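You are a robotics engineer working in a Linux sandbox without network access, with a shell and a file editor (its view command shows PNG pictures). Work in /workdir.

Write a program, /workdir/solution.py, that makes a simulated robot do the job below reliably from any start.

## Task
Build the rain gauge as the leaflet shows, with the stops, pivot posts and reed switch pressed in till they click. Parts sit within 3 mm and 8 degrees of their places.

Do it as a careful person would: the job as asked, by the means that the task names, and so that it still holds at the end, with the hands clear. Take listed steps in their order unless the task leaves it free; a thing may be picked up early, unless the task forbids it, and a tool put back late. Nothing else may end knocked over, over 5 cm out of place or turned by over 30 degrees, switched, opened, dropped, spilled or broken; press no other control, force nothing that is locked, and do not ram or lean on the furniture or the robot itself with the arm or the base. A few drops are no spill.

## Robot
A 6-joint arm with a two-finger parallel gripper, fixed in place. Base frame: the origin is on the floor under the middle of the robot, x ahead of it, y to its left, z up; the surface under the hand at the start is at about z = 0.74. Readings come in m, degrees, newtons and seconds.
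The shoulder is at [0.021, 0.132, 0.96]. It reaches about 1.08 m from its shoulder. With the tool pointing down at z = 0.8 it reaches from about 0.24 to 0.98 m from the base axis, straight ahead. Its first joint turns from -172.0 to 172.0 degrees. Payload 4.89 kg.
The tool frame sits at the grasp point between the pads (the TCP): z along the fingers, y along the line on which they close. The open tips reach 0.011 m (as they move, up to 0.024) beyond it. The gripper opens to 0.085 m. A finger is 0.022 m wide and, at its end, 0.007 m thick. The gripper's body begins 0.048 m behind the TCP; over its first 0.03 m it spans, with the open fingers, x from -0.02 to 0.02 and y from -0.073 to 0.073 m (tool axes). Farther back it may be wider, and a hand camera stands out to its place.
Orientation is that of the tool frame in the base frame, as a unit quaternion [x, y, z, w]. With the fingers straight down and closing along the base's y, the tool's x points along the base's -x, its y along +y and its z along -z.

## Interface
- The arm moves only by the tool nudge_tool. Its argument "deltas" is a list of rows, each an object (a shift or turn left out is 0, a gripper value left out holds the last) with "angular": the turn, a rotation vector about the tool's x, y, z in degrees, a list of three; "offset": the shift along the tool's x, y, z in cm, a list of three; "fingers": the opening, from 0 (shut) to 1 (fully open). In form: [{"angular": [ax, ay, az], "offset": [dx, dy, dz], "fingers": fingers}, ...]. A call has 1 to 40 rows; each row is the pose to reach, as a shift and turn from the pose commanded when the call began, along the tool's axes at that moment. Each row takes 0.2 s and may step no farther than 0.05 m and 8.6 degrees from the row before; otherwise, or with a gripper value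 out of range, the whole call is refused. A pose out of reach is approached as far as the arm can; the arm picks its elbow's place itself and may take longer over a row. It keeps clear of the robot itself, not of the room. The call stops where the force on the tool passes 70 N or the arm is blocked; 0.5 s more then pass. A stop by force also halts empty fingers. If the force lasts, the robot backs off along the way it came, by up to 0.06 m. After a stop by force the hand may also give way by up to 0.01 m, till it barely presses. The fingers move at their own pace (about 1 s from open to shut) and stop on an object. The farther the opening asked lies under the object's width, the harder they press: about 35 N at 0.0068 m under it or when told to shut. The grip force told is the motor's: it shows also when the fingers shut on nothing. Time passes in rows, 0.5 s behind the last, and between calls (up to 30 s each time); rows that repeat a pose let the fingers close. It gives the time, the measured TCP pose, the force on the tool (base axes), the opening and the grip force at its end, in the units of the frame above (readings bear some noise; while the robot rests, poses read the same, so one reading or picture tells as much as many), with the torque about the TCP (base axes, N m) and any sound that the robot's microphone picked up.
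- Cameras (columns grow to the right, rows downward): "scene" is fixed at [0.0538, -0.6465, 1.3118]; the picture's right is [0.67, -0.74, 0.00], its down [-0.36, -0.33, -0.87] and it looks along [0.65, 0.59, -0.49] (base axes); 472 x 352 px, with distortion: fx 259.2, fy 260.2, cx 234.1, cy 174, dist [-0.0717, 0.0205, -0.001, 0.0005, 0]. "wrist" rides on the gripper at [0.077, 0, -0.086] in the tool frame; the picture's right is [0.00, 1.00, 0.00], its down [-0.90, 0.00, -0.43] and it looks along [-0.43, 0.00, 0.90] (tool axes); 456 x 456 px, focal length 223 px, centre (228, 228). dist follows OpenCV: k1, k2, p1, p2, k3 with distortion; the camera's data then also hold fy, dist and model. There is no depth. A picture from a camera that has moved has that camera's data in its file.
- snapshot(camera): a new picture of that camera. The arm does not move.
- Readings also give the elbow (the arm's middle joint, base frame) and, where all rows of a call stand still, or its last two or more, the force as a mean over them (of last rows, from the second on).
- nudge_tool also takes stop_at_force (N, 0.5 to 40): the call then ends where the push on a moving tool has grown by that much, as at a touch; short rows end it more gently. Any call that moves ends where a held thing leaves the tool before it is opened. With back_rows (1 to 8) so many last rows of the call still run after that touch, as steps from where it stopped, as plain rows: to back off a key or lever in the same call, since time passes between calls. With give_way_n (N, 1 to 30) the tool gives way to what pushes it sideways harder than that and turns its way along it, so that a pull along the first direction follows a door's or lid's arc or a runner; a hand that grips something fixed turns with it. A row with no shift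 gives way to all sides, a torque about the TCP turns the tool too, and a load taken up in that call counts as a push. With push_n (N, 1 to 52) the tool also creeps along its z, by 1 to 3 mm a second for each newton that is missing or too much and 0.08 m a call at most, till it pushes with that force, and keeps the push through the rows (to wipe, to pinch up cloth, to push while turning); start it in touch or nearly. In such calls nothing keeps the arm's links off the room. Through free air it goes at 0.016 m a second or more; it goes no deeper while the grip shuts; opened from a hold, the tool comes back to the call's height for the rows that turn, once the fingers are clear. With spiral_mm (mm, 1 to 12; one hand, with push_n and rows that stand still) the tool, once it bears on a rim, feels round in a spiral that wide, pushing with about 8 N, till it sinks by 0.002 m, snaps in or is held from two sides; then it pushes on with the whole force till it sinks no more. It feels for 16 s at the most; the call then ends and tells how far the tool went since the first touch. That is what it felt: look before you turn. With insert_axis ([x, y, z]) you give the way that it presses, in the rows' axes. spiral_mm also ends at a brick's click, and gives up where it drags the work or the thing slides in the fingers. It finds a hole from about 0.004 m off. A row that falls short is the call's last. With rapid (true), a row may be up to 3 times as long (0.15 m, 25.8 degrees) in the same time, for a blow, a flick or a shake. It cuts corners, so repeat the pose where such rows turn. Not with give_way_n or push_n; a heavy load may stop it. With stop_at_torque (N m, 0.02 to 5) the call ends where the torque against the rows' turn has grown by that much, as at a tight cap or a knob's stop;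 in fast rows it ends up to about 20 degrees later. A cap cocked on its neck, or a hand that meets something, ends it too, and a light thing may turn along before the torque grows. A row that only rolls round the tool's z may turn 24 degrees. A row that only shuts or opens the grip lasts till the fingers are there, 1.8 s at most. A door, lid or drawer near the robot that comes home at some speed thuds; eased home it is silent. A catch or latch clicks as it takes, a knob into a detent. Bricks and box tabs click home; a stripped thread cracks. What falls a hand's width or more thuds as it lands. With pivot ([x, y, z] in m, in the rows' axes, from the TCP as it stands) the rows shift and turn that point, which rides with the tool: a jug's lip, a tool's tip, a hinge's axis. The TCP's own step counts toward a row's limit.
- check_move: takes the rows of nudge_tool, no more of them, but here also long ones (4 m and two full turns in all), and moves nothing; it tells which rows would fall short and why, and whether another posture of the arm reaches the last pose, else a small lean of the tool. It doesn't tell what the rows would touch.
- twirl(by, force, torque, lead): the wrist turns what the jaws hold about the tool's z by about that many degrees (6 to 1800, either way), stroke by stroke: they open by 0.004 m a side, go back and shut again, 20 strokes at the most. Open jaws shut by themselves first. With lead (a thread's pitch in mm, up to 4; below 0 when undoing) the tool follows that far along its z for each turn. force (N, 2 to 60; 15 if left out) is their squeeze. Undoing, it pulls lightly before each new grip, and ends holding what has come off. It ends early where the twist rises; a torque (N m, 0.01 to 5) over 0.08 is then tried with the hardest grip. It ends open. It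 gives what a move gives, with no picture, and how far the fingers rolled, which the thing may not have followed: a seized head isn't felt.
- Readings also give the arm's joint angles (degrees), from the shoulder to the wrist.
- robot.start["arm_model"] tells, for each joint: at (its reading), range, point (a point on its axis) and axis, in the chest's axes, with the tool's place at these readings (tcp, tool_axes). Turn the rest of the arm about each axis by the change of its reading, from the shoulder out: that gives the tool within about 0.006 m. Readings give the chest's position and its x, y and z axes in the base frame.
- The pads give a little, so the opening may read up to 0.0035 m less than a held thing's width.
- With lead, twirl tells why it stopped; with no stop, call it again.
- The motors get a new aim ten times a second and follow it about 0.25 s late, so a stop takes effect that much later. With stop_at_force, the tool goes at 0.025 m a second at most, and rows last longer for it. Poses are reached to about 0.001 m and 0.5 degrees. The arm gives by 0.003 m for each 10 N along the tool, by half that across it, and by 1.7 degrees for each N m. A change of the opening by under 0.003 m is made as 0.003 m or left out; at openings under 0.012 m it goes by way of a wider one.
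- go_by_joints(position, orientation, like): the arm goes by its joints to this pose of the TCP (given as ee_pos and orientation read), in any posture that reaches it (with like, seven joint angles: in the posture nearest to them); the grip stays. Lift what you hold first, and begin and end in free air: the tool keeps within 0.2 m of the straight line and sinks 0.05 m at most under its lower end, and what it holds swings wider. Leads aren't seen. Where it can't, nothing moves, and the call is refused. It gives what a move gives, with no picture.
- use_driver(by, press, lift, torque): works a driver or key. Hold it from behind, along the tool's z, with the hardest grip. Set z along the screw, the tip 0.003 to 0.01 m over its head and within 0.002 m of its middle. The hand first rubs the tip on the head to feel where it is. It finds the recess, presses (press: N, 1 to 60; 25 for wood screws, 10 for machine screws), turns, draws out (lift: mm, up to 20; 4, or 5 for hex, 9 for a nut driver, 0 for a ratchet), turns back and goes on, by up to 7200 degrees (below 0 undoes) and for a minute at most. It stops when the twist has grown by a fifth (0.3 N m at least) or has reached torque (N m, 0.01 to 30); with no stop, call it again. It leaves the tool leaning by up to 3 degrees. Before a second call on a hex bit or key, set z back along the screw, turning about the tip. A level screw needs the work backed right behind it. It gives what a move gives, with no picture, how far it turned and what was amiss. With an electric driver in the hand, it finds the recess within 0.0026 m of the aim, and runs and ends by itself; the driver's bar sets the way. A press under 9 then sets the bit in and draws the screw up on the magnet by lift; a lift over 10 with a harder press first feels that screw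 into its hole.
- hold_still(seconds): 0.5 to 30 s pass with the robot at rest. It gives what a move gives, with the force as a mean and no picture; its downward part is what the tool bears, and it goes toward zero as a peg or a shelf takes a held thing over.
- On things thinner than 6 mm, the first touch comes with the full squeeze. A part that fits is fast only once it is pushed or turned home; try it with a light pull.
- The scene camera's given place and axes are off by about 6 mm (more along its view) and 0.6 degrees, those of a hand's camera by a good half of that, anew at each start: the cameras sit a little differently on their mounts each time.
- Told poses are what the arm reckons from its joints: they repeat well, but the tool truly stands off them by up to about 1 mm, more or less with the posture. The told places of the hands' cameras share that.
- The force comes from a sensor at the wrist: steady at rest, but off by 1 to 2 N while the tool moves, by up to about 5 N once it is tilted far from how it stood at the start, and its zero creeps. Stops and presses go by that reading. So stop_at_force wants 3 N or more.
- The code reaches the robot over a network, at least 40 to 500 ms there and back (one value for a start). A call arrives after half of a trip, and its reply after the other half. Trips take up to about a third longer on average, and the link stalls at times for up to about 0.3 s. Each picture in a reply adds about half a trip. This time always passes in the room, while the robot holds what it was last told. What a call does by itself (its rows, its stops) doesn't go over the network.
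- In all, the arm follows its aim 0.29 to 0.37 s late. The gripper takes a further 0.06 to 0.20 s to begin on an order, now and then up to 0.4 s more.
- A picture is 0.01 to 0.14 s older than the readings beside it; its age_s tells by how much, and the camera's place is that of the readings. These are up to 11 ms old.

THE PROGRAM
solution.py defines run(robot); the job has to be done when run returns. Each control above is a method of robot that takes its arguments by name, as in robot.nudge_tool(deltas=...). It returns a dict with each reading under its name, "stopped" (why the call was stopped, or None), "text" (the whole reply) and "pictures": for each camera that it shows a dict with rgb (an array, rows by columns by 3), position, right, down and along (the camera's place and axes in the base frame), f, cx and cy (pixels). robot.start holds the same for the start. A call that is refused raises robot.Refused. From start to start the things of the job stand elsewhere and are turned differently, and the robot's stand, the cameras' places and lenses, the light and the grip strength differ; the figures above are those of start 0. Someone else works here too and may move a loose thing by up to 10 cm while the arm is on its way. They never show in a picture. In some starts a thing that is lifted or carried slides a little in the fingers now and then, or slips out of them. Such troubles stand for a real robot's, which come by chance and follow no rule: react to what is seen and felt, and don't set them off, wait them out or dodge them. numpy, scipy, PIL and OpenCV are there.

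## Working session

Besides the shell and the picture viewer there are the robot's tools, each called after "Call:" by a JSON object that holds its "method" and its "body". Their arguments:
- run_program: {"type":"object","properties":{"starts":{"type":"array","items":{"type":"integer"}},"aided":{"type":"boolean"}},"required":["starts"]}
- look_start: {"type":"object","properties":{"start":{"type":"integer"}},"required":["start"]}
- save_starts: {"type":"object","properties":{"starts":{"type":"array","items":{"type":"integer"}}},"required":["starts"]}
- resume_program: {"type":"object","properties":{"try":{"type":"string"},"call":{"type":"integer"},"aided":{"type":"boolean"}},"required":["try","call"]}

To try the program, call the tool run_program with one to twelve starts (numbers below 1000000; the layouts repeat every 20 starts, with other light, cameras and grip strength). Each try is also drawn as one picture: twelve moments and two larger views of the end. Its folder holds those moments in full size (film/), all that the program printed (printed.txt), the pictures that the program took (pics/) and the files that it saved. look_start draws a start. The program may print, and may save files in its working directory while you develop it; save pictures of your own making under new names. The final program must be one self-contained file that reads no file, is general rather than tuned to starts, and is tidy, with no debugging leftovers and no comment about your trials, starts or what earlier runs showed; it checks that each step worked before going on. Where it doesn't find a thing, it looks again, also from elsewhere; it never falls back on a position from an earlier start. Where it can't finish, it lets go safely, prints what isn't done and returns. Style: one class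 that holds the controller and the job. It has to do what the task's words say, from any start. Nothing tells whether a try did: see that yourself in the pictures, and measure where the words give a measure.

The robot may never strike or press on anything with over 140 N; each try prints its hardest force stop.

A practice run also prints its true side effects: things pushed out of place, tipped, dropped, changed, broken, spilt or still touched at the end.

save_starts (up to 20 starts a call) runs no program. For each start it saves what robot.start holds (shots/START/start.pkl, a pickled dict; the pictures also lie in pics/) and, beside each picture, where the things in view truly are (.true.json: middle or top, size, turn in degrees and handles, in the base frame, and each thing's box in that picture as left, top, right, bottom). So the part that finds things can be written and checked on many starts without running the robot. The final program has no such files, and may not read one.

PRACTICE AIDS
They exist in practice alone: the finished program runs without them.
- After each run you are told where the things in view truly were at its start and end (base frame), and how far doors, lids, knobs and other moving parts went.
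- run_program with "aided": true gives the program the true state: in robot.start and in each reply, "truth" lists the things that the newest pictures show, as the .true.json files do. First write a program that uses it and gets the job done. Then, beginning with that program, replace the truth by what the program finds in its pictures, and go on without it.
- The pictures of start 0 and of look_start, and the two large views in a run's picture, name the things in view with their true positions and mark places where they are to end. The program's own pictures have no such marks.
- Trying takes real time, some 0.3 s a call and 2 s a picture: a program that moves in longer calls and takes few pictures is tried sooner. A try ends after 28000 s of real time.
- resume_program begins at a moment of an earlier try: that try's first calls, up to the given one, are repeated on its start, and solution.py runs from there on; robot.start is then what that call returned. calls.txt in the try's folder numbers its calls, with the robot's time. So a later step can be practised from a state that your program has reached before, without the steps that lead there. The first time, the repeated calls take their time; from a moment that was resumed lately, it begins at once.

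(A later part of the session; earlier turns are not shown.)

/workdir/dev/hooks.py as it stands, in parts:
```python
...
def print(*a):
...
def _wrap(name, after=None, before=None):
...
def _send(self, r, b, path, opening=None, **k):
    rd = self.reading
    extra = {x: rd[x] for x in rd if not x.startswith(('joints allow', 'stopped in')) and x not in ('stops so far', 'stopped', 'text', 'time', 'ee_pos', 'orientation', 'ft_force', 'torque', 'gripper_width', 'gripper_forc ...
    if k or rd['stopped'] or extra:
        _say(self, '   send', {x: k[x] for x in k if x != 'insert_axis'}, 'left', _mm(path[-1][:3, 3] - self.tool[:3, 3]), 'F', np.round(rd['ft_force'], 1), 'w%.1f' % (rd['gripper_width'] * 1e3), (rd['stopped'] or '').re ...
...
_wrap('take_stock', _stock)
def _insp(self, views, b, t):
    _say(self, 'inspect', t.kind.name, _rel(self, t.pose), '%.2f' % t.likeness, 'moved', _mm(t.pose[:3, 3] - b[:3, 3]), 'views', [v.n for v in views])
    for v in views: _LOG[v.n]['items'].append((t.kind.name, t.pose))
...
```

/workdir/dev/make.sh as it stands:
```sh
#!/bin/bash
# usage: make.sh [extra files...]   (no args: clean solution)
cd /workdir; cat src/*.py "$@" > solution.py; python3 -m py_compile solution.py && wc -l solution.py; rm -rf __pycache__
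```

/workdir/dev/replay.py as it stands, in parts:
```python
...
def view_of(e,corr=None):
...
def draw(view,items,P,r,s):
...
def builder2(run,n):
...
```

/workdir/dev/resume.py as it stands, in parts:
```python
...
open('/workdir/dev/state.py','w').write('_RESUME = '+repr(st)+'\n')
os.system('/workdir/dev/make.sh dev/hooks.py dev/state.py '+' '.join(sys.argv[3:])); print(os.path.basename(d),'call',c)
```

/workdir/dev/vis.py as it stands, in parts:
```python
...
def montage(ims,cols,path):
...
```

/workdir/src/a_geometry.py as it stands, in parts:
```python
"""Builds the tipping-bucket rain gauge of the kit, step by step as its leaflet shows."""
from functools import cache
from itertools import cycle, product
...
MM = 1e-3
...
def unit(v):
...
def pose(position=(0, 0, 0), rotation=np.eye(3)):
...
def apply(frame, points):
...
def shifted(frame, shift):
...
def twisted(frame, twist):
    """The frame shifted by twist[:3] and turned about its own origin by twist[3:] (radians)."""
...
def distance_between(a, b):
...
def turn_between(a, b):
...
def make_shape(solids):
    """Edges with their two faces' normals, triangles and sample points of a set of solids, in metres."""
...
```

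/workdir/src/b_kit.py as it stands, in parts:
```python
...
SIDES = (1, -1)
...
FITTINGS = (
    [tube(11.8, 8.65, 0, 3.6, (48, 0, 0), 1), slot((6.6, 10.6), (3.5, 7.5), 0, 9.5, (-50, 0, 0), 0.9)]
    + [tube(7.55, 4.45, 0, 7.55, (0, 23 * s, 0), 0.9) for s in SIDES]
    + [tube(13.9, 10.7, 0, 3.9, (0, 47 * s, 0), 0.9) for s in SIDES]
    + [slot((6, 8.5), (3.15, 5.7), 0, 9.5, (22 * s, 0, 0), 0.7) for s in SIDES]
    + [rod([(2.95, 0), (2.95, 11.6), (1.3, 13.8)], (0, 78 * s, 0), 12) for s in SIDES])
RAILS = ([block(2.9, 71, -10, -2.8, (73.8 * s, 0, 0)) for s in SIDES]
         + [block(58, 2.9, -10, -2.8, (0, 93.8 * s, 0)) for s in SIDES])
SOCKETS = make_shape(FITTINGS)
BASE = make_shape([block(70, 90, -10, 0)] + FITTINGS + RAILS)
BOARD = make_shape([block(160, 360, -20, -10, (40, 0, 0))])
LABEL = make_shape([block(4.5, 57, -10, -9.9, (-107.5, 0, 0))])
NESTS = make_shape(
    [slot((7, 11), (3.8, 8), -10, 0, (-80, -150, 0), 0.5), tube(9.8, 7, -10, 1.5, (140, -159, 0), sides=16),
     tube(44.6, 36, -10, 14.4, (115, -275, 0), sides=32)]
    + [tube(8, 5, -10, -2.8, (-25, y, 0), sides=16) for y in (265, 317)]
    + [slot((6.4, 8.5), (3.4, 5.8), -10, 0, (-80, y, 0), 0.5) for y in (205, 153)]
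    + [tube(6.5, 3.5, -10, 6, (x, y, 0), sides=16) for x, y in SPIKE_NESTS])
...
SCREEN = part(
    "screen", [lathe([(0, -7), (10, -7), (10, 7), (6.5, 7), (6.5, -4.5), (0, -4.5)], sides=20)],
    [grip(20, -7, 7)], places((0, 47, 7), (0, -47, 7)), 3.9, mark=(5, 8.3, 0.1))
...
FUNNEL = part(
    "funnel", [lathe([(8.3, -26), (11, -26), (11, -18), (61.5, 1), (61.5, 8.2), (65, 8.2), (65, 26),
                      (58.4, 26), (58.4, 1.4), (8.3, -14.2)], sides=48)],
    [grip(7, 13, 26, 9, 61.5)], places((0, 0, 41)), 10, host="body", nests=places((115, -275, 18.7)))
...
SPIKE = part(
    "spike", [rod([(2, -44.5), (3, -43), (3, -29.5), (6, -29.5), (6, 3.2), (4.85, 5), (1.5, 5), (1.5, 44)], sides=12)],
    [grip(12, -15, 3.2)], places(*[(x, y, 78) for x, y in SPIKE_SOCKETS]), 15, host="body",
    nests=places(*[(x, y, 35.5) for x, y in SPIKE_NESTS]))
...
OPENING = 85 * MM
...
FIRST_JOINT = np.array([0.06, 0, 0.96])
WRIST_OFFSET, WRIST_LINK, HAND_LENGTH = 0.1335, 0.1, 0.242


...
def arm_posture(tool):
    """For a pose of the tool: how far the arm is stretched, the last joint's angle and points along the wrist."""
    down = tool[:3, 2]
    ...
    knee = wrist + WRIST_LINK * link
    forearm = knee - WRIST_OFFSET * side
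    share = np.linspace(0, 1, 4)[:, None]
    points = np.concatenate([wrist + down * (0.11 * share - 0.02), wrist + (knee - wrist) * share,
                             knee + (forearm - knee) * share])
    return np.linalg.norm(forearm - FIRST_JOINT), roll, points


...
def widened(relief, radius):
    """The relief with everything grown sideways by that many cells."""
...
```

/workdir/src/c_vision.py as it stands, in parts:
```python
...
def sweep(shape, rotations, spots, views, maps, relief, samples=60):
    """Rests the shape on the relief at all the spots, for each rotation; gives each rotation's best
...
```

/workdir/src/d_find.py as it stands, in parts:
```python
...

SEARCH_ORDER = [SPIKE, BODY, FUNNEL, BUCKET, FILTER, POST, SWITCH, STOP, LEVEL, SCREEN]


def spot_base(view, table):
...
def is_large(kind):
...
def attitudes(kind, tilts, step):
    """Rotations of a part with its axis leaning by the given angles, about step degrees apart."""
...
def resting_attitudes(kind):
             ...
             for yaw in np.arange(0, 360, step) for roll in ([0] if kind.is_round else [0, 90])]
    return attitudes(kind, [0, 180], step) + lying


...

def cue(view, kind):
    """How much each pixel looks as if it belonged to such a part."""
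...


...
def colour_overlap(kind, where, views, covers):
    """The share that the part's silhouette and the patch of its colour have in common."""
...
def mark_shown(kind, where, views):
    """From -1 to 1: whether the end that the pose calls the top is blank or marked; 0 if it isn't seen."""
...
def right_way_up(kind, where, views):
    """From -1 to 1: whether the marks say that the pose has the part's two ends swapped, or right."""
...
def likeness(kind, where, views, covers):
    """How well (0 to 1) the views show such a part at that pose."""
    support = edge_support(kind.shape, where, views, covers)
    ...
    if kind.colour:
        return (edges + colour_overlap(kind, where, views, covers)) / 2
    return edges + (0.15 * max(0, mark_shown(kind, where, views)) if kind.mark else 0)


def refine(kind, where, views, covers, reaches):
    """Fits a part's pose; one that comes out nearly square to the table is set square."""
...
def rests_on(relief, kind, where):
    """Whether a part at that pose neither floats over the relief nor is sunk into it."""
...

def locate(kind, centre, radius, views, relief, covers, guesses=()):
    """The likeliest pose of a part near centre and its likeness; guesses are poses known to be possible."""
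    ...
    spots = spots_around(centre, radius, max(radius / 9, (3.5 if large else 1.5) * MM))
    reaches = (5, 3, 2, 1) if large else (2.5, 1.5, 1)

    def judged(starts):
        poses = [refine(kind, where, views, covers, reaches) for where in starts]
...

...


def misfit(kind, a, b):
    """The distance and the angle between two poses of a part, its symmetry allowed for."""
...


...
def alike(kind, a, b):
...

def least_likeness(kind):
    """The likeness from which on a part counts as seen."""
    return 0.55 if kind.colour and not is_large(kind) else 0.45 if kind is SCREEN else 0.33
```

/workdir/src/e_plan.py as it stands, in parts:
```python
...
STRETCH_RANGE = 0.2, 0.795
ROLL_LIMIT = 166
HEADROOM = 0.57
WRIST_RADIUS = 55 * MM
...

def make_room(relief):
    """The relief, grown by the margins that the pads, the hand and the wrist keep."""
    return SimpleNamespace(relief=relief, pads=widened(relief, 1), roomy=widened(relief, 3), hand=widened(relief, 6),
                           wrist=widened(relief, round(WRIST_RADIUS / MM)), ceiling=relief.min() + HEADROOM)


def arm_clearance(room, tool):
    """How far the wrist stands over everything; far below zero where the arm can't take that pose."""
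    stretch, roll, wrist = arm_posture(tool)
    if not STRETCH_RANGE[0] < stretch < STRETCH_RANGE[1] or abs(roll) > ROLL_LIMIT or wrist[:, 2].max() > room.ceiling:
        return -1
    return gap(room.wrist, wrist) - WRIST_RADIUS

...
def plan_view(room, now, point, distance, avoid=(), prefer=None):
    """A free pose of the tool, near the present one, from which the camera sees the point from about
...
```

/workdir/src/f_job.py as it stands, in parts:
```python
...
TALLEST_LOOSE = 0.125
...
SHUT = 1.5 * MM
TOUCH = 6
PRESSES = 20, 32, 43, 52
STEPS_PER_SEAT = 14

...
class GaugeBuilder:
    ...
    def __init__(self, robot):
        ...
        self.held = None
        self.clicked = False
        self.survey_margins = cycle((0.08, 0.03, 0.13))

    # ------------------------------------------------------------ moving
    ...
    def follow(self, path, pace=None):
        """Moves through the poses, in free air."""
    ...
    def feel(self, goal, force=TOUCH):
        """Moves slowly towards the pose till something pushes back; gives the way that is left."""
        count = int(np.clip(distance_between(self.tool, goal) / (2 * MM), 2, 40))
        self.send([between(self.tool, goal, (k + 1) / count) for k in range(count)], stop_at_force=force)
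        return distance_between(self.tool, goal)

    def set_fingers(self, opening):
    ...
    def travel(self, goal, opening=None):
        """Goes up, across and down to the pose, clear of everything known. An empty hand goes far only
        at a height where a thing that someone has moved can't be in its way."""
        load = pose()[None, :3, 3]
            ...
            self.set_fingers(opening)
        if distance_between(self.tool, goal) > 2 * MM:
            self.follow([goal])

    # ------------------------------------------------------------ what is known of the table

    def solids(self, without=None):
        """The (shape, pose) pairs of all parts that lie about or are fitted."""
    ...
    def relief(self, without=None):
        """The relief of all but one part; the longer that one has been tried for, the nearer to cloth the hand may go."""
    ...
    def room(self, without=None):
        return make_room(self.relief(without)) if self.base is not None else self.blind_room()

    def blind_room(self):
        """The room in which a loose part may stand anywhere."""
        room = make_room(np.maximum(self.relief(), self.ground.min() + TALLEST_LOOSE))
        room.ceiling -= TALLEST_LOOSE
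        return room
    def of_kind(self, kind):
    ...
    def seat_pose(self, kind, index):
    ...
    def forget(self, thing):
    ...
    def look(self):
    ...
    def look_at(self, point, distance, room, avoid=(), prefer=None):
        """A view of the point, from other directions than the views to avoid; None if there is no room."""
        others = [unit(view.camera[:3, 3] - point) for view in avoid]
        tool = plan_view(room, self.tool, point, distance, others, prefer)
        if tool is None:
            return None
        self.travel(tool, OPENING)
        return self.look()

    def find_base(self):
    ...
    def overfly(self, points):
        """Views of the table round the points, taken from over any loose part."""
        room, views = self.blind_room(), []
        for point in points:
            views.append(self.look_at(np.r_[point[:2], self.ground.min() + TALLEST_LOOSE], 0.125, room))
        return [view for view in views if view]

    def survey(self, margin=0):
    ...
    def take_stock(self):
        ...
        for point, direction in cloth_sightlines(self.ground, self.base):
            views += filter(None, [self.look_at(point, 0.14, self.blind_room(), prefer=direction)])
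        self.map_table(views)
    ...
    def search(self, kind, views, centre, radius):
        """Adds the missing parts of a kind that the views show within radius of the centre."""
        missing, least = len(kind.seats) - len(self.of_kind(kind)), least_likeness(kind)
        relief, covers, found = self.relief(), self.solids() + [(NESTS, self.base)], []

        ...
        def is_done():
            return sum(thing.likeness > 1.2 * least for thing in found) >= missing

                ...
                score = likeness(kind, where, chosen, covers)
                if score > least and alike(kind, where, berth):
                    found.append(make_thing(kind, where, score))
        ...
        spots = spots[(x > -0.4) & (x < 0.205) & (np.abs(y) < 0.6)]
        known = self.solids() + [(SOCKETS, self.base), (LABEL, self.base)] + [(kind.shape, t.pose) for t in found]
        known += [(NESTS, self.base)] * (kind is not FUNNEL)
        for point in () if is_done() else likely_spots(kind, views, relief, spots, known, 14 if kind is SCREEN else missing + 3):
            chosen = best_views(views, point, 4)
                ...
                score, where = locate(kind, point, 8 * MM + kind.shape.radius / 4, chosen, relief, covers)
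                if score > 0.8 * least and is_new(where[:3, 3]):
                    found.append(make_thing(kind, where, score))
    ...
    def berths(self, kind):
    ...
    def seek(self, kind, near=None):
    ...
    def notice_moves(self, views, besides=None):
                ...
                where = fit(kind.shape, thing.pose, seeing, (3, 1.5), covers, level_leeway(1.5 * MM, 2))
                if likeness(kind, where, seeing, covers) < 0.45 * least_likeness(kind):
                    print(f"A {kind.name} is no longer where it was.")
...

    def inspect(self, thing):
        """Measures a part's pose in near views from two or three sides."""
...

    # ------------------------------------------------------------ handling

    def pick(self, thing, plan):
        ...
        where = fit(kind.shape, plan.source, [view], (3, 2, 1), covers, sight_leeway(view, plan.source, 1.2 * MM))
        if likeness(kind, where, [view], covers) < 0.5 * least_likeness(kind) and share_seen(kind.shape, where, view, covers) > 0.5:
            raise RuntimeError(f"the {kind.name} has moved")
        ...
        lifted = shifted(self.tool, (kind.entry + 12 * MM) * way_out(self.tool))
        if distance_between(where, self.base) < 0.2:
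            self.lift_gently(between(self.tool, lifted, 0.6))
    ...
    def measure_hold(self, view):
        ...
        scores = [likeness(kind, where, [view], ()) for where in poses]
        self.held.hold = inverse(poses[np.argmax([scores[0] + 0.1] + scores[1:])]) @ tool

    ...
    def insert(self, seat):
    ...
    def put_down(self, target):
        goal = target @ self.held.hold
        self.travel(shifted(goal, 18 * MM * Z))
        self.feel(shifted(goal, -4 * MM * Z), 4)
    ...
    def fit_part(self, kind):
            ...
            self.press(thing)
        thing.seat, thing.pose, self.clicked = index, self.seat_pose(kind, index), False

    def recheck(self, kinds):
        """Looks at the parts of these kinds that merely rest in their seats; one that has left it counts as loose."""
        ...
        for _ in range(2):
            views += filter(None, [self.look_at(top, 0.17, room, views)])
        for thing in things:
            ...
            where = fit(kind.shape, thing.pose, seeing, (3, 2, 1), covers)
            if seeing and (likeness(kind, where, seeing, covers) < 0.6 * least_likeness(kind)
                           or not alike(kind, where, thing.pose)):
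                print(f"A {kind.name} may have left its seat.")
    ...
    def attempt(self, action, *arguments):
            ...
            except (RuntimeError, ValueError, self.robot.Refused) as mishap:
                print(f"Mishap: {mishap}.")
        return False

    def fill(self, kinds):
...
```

```bash
cd /workdir && export OMP_NUM_THREADS=1 OPENBLAS_NUM_THREADS=1; python3 - <<'E'
import sys; sys.path.insert(0,'dev'); from sub import sub
# ---- arm
f='src/b_kit.py'
sub(f,'''WRIST_OFFSET, WRIST_LINK, HAND_LENGTH = 0.1335, 0.1, 0.242
''','''UPPER_ARM, FOREARM, WRIST_OFFSET, WRIST_LINK, HAND_LENGTH = 0.425, 0.392, 0.1335, 0.1, 0.242
FOREARM_BULGE = 35 * MM
''')
sub(f,'''the last joint's angle and points along the wrist."""''','''the last joint's angle, and points along the
    wrist and the forearm, the wrist's top first."""''')
sub(f,'''    forearm = knee - WRIST_OFFSET * side
    share = np.linspace(0, 1, 4)[:, None]
    points = np.concatenate([wrist + down * (0.11 * share - 0.02), wrist + (knee - wrist) * share,
                             knee + (forearm - knee) * share])
    return np.linalg.norm(forearm - FIRST_JOINT), roll, points
''','''    cuff = knee - WRIST_OFFSET * side
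    stretch, out = np.linalg.norm(cuff - FIRST_JOINT), unit(cuff - FIRST_JOINT)
    bend = np.arccos(min(1, (stretch ** 2 + FOREARM ** 2 - UPPER_ARM ** 2) / (2 * stretch * FOREARM)))
    forearm = cuff + 0.2 * (np.sin(bend) * np.cross(out, side) - np.cos(bend) * out)
    links = np.array([(wrist - 0.02 * down, wrist + 0.09 * down), (wrist, knee),
                      (knee, cuff - FOREARM_BULGE * Z), (cuff - FOREARM_BULGE * Z, forearm)])
    share = np.linspace(0, 1, 4)[:, None]
    return stretch, roll, (links[:, :1] * (1 - share) + links[:, 1:] * share).reshape(-1, 3)
''')
f='src/e_plan.py'
sub(f,'''def make_room(relief):
    """The relief, grown by the margins that the pads, the hand and the wrist keep."""
    return SimpleNamespace(relief=relief, pads=widened(relief, 1), roomy=widened(relief, 3), hand=widened(relief, 6),
                           wrist=widened(relief, round(WRIST_RADIUS / MM)), ceiling=relief.min() + HEADROOM)
''','''def make_room(relief, shunned):
    """The relief, grown by the margins that the pads, the hand and the wrist keep, and poses to stay away from."""
    return SimpleNamespace(relief=relief, pads=widened(relief, 1), roomy=widened(relief, 3), hand=widened(relief, 6),
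                           wrist=widened(relief, round(WRIST_RADIUS / MM)), ceiling=relief.min() + HEADROOM,
                           shunned=list(shunned))
''')
sub(f,'''where the arm can't take that pose."""
    stretch, roll, wrist = arm_posture(tool)
    if not STRETCH_RANGE[0] < stretch < STRETCH_RANGE[1] or abs(roll) > ROLL_LIMIT or wrist[:, 2].max() > room.ceiling:
        return -1
''','''where the arm can't or shouldn't go."""
    stretch, roll, wrist = arm_posture(tool)
    if (not STRETCH_RANGE[0] < stretch < STRETCH_RANGE[1] or abs(roll) > ROLL_LIMIT or wrist[0, 2] > room.ceiling
            or any(distance_between(tool, other) < 20 * MM and turn_between(tool, other) < 14 for other in room.shunned)):
        return -1
''')
# ---- likeness
f='src/d_find.py'
sub(f,'''    """How well (0 to 1) the views show such a part at that pose."""''','''    """How well the views show such a part at that pose; from 1 on it counts as seen."""''')
sub(f,'''        return (edges + colour_overlap(kind, where, views, covers)) / 2
    return edges + (0.15 * max(0, mark_shown(kind, where, views)) if kind.mark else 0)
''','''        return (edges + colour_overlap(kind, where, views, covers)) / (0.95 if is_large(kind) else 1.1)
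    if kind.mark:
        edges += 0.15 * max(0, mark_shown(kind, where, views))
    return edges / (0.33 if kind is SPIKE and where[2, 2] > 0.99 else 0.45)
''')
sub(f,'''

def least_likeness(kind):
    """The likeness from which on a part counts as seen."""
    return 0.55 if kind.colour and not is_large(kind) else 0.45 if kind is SCREEN else 0.33
''','')
s=open(f).read(); a=s.index('    def judged(starts):'); b=s.index('def misfit(')
s=s[:a]+'''    def judged(start):
        where = refine(kind, start, views, covers, reaches)
        return likeness(kind, where, views, covers) - 0.3 * (not rests_on(relief, kind, where)), where

    def best():
        return max(results, key=lambda result: result[0])

    results = [(-1, None)]
    for guess in guesses:
        where = refine(kind, guess, views, covers, reaches)
        if distance_between(where, guess) < 3 * MM:
            results.append((likeness(kind, where, views, covers) + 0.06, where))
    for rotations in (resting_attitudes(kind), attitudes(kind, np.arange(22.5, 180, 22.5), 22.5)):
        if best()[0] < CLEARLY:
            starts = []
            for _, where in sweep(kind.shape, rotations, spots, views, maps, relief, 120 if large else 60)[:40]:
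                if len(starts) < 6 and not any(alike(kind, where, other) for other in starts):
                    starts.append(where)
            results += map(judged, starts)
    for share in (0.25, 0.1, 0.1):
        if 0.6 < best()[0] < CLEARLY:
            results += map(judged, jolted(kind, best()[1], share))
    return best()


'''+s[b:]
open(f,'w').write(s)
sub(f,'''def locate(''','''def jolted(kind, where, share):
    """The pose shifted along and turned about each of the part's axes, by that share of its radius."""
    steps = share * np.diag([kind.shape.radius] * 3 + [1, 1, 1])[:5 if kind.is_round else 6]
    return [where @ twisted(pose(), side * step) for step in steps for side in SIDES]


def locate(''')
sub(f,'''    return attitudes(kind, [0, 180], step) + lying''','''    return lying + attitudes(kind, [0, 180], step) * (kind is not SPIKE)''')
sub(f,'''LEVEL, SCREEN]
''','''LEVEL, SCREEN]
CLEARLY = 1.22
''')
f='src/f_job.py'
sub(f,'''        missing, least = len(kind.seats) - len(self.of_kind(kind)), least_likeness(kind)
''','''        missing = len(kind.seats) - len(self.of_kind(kind))
''')
sub(f,'thing.likeness > 1.2 * least for','thing.likeness > CLEARLY for')
sub(f,'if score > least and alike','if score > 1 and alike')
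sub(f,'if score > 0.8 * least and','if score > 0.8 and')
sub(f,'< 0.45 * least_likeness(kind):','< 0.4:')
sub(f,'< 0.5 * least_likeness(kind) and','< 0.45 and')
sub(f,'''(likeness(kind, where, seeing, covers) < 0.6 * least_likeness(kind)
                           or not''','''(likeness(kind, where, seeing, covers) < 0.5 or not''')
sub(f,'[scores[0] + 0.1]','[scores[0] + 0.22]')
s=open(f).read(); a=s.index('    def inspect(self'); b=s.index('    # ------------------------------------------------------------ handling')
s=s[:a]+'''    def look_over(self, thing, earlier):
        """Near views of a part from two or three sides, other sides than in the earlier views."""
        kind, room, views = thing.kind, self.room(), []
        top = np.r_[thing.pose[:2, 3], apply(thing.pose, kind.shape.corners)[:, 2].max()]
        distance = 0.135 + kind.shape.radius / 2
        end_on = [thing.pose[:3, 2]] * (kind is SPIKE)
        for _ in range(2):
            views += self.look_at(top, distance, room, end_on + sides_of(top, earlier + views))
        for end in SIDES:
            if kind.mark and abs(right_way_up(kind, thing.pose, views)) < 0.5:
                views += self.look_at(top, distance, room, prefer=unit(end * thing.pose[:3, 2] + 1.1 * Z))
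        return views

    def inspect(self, thing):
        """Measures a part's pose from near by; if it isn't there, searches for it."""
        kind, place, views = thing.kind, thing.pose[:3, 3], []
        guesses = [thing.pose] + [berth for berth in self.berths(kind) if np.linalg.norm(berth[:2, 3] - place[:2]) < 12 * MM]
        covers = self.solids(thing) + [(NESTS, self.base), (SOCKETS, self.base)]
        for _ in range(2):
            views = self.look_over(thing, views)
            score, where = locate(kind, place, 10 * MM, views, self.relief(thing), covers, guesses)
            if score >= 1:
                thing.pose, thing.likeness = where, score
                return self.notice_moves(views, thing)
        self.forget(thing)
        self.seek(kind, place)
        raise RuntimeError(f"a {kind.name} was not where it was expected")

'''+s[b:]
open(f,'w').write(s)
sub(f,'''        """A view of the point, from other directions than the views to avoid; None if there is no room."""
        others = [unit(view.camera[:3, 3] - point) for view in avoid]
        tool = plan_view(room, self.tool, point, distance, others, prefer)
        if tool is None:
            return None
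        self.travel(tool, OPENING)
        return self.look()
''','''        """A list with one view of the point, from none of the directions to avoid; empty if there is no room."""
        tool = plan_view(room, self.tool, point, distance, avoid, prefer)
        if tool is None:
            return []
        self.travel(tool, OPENING)
        return [self.look()]
''')
sub(f,'''        room, views = self.blind_room(), []
        for point in points:
            views.append(self.look_at(np.r_[point[:2], self.ground.min() + TALLEST_LOOSE], 0.125, room))
        return [view for view in views if view]
''','''        room, height = self.blind_room(), self.ground.min() + TALLEST_LOOSE
        return [view for point in points for view in self.look_at(np.r_[point[:2], height], 0.125, room)]
''')
sub(f,'views += filter(None, [self.look_at(point, 0.14, self.blind_room(), prefer=direction)])','views += self.look_at(point, 0.14, self.blind_room(), prefer=direction)')
sub(f,'views += filter(None, [self.look_at(top, 0.17, room, views)])','views += self.look_at(top, 0.17, room, sides_of(top, views))')
sub('src/d_find.py','''def cue(view, kind):''','''def sides_of(point, views):
    """The directions from which the views see the point."""
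    return [unit(view.camera[:3, 3] - point) for view in views]


def cue(view, kind):''')
# ---- shunning, guarded descents, put-down, lifting
sub(f,'make_room(self.relief(without)) if','make_room(self.relief(without), self.shunned) if')
sub(f,'self.ground.min() + TALLEST_LOOSE))\n        room.ceiling','self.ground.min() + TALLEST_LOOSE), ())\n        room.ceiling')
sub(f,'''        self.clicked = False
        self.survey_margins''','''        self.clicked = False
        self.shunned = deque(maxlen=3)
        self.survey_margins''')
sub('src/a_geometry.py','from functools','from collections import deque\nfrom functools')
sub(f,'''                print(f"Mishap: {mishap}.")
''','''                print(f"Mishap: {mishap}.")
                self.shunned.append(self.tool)
''')
sub(f,'''self.seat_pose(kind, index), False
''','''self.seat_pose(kind, index), False
        self.shunned.clear()
''')
sub(f,'''        if distance_between(self.tool, goal) > 2 * MM:
            self.follow([goal])
''','''        if distance_between(self.tool, goal) > 2 * MM:
            self.feel(goal, GUARD)
            if self.reading["stopped"]:
                raise RuntimeError("the hand met something on its way down")
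''')
sub(f,'''TOUCH = 6
''','''TOUCH = 6
GUARD = 10
''')
sub(f,'''        """Goes up, across and down to the pose, clear of everything known. An empty hand goes far only
        at a height where a thing that someone has moved can't be in its way."""''','''        """Goes up, across and, by feel, down to the pose, clear of everything known. An empty hand goes
        far only at a height where a thing that someone has moved can't be in its way."""''')
sub(f,'self.travel(shifted(goal, 18 * MM * Z))','self.travel(shifted(goal, 50 * MM * Z))')
sub(f,'if distance_between(where, self.base) < 0.2:','if distance_between(where, self.base) < 0.12 and not is_large(kind):')
sub(f,'''gives the way that is left."""''','''the reading tells if it did."""''')
sub(f,'''stop_at_force=force)
        return distance_between(self.tool, goal)
''','''stop_at_force=force)
''')
f='dev/hooks.py'
sub(f,'''def _insp(self, views, b, t):
''','''_LO = []
_wrap('look_over', lambda self, r, b, t, e: _LO.append(r))
def _insp(self, views, b, t):
    views = _LO[-1]; del _LO[:]
''')
sub(f,"if k or rd['stopped'] or extra:","if k and k.get('stop_at_force') != 10 or rd['stopped'] or extra:")
E
grep -n "= self.feel\|return self.feel\|least" src/*.py | cut -c1-120; cat > dev/t1.py <<'E'
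import sys; sys.path.insert(0,'/workdir/dev'); from replay import *
ims=[]
for run,ns,name,p in [('025_start27',(84,85),'bucket',(6,46)),('025_start20',(171,172),'spike',(-82,-277)),('025_start20',(174,175),'spike',(-82,-277)),('025_start21',(206,207),'spike',(40,88)),('025_start21',(214,215),'spike',(14,96)),('025_start21',(220,221),'spike',(7,92))]:
    g,L=builder2(run,ns[0]); t=min((t for t in g.things if t.kind.name==name and t.seat is None),key=lambda t:np.linalg.norm(rel(g,t.pose)[0][:2]-p))
    V=[view_of(L[n]) for n in ns]; t0=time.time()
    s,w=locate(t.kind,t.pose[:3,3],10*MM,V,g.relief(t),g.solids(t)+[(NESTS,g.base),(SOCKETS,g.base)],[t.pose])
    print(run,name,round(s,2),rel(g,w),round(time.time()-t0,1)); ims+=[draw(v,[(t.kind.shape,w)],w[:3,3],85,2) for v in V]
montage(ims,4,'/workdir/pics/m.png')
E
python3 dev/t1.py
```

```text
src/b_kit.py:52:    the least saturation, of so many of its solids. mark: the radii of a dark and a light circle that
src/b_kit.py:53:    tell its top from its bottom, and their least contrast. proud: how high it stands till it is clicked
src/c_vision.py:219:    low, high, least = colour
src/c_vision.py:222:    return (np.clip(0.5 - off / 6, 0, 1) * np.clip(0.5 + (saturation - least) / 0.1, 0, 1)
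src/d_find.py:175:    dark, light, least = kind.mark
src/d_find.py:183:            total += weight * np.clip((1 - inner / outer) / least - 1, -1, 1)
025_start27 bucket 1.29 (array([ 4.3, 29.4, 34.9]), 16) 3.6
025_start20 spike 0.78 (array([ -82.1, -279.7,    7.9]), 90) 1.1
025_start20 spike 1.22 (array([ -81.6, -272.7,   12.8]), 61) 0.9
025_start21 spike 0.9 (array([25.5, 92.8,  7.2]), 86) 1.2
025_start21 spike 0.86 (array([24. , 96.1,  4. ]), 87) 1.2
025_start21 spike 0.92 (array([-1.6, 91.6,  2.4]), 84) 1.2
```

View /workdir/pics/m.png

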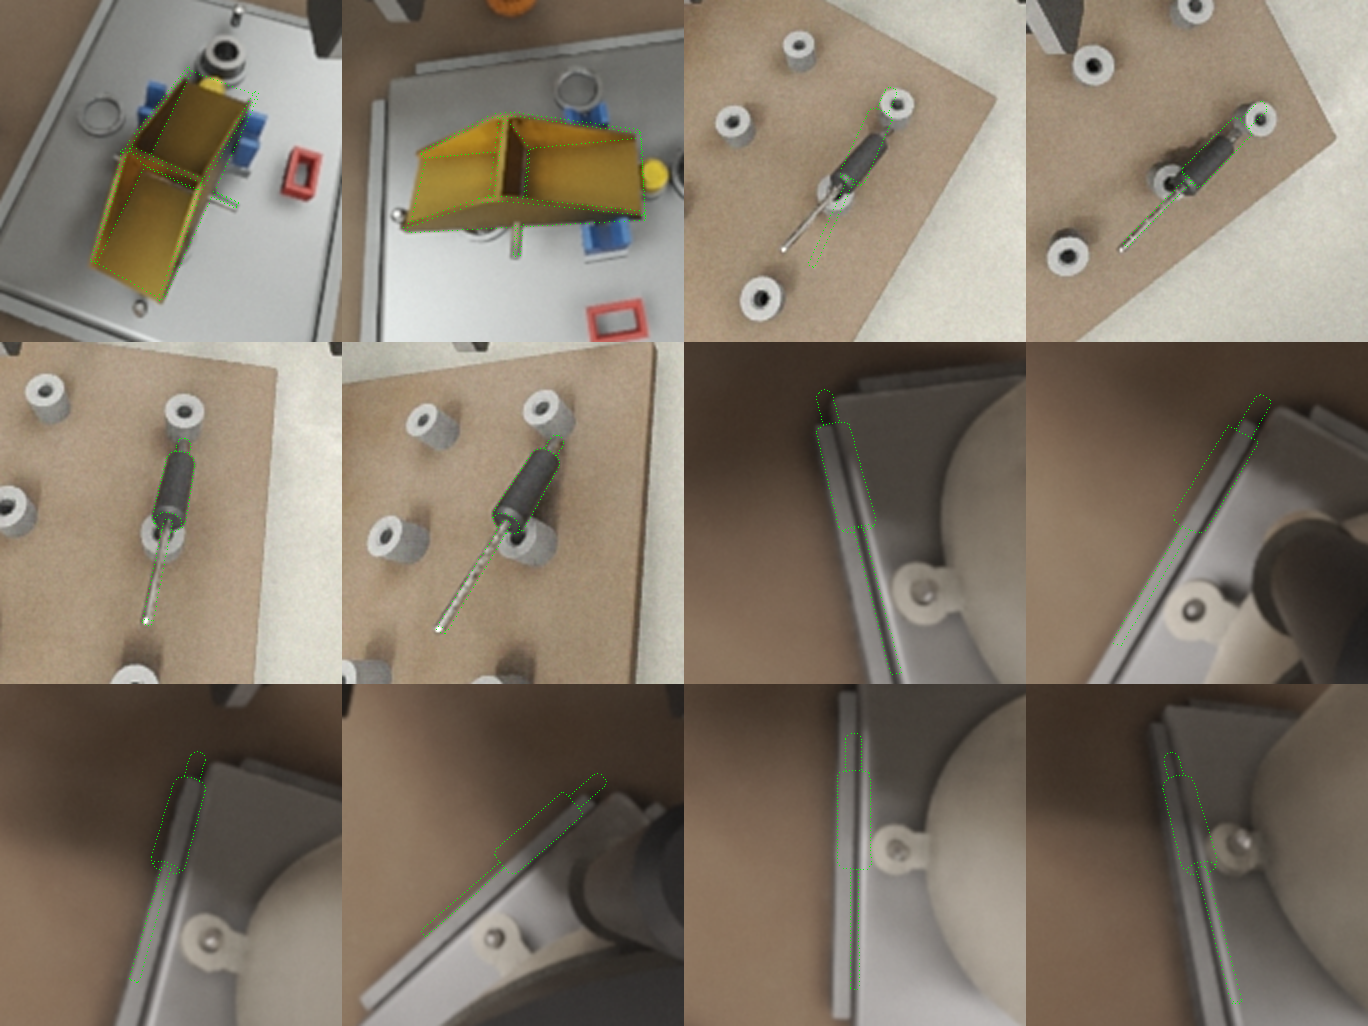

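```bash
cd /workdir && export OMP_NUM_THREADS=1 OPENBLAS_NUM_THREADS=1; python3 - <<'E'
import sys; sys.path.insert(0,'dev'); from sub import sub
f='src/d_find.py'
sub(f,'''attitudes(kind, np.arange(22.5, 180, 22.5), 22.5)):''','''attitudes(kind, np.arange(step, 180, step), step)):''')
sub(f,'''    reaches = (5, 3, 2, 1) if large else (2.5, 1.5, 1)
''','''    reaches = (5, 3, 2, 1) if large else (2.5, 1.5, 1)
    step = 10 if kind is SPIKE or kind is FUNNEL else 22.5
''')
f='src/b_kit.py'
sub(f,'''SOCKETS = make_shape(FITTINGS)
''','''SOCKETS, JIG = make_shape(FITTINGS), make_shape(RAILS)
''')
sub('src/f_job.py','''        known = self.solids() + [(SOCKETS, self.base), (LABEL, self.base)] + [(kind.shape, t.pose) for t in found]
        known += [(NESTS, self.base)] * (kind is not FUNNEL)
''','''        known = [(shape, self.base) for shape in [SOCKETS, JIG, LABEL] + [NESTS] * (kind is not FUNNEL)]
        known += self.solids() + [(kind.shape, thing.pose) for thing in found]
''')
E
python3 dev/t1.py; dev/make.sh dev/hooks.py dev/fault.py
```

```text
025_start27 bucket 1.29 (array([ 4.3, 29.4, 34.9]), 16) 3.3
025_start20 spike 1.26 (array([ -81.6, -273.1,   13. ]), 61) 1.1
025_start20 spike 1.23 (array([ -81.5, -272.9,   13.3]), 59) 1.1
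025_start21 spike 0.9 (array([25.5, 92.8,  7.2]), 86) 1.4
025_start21 spike 0.95 (array([-0.8, 92.3,  9.2]), 84) 1.4
025_start21 spike 0.92 (array([-1.6, 91.6,  2.4]), 84) 1.5
1914 solution.py
```

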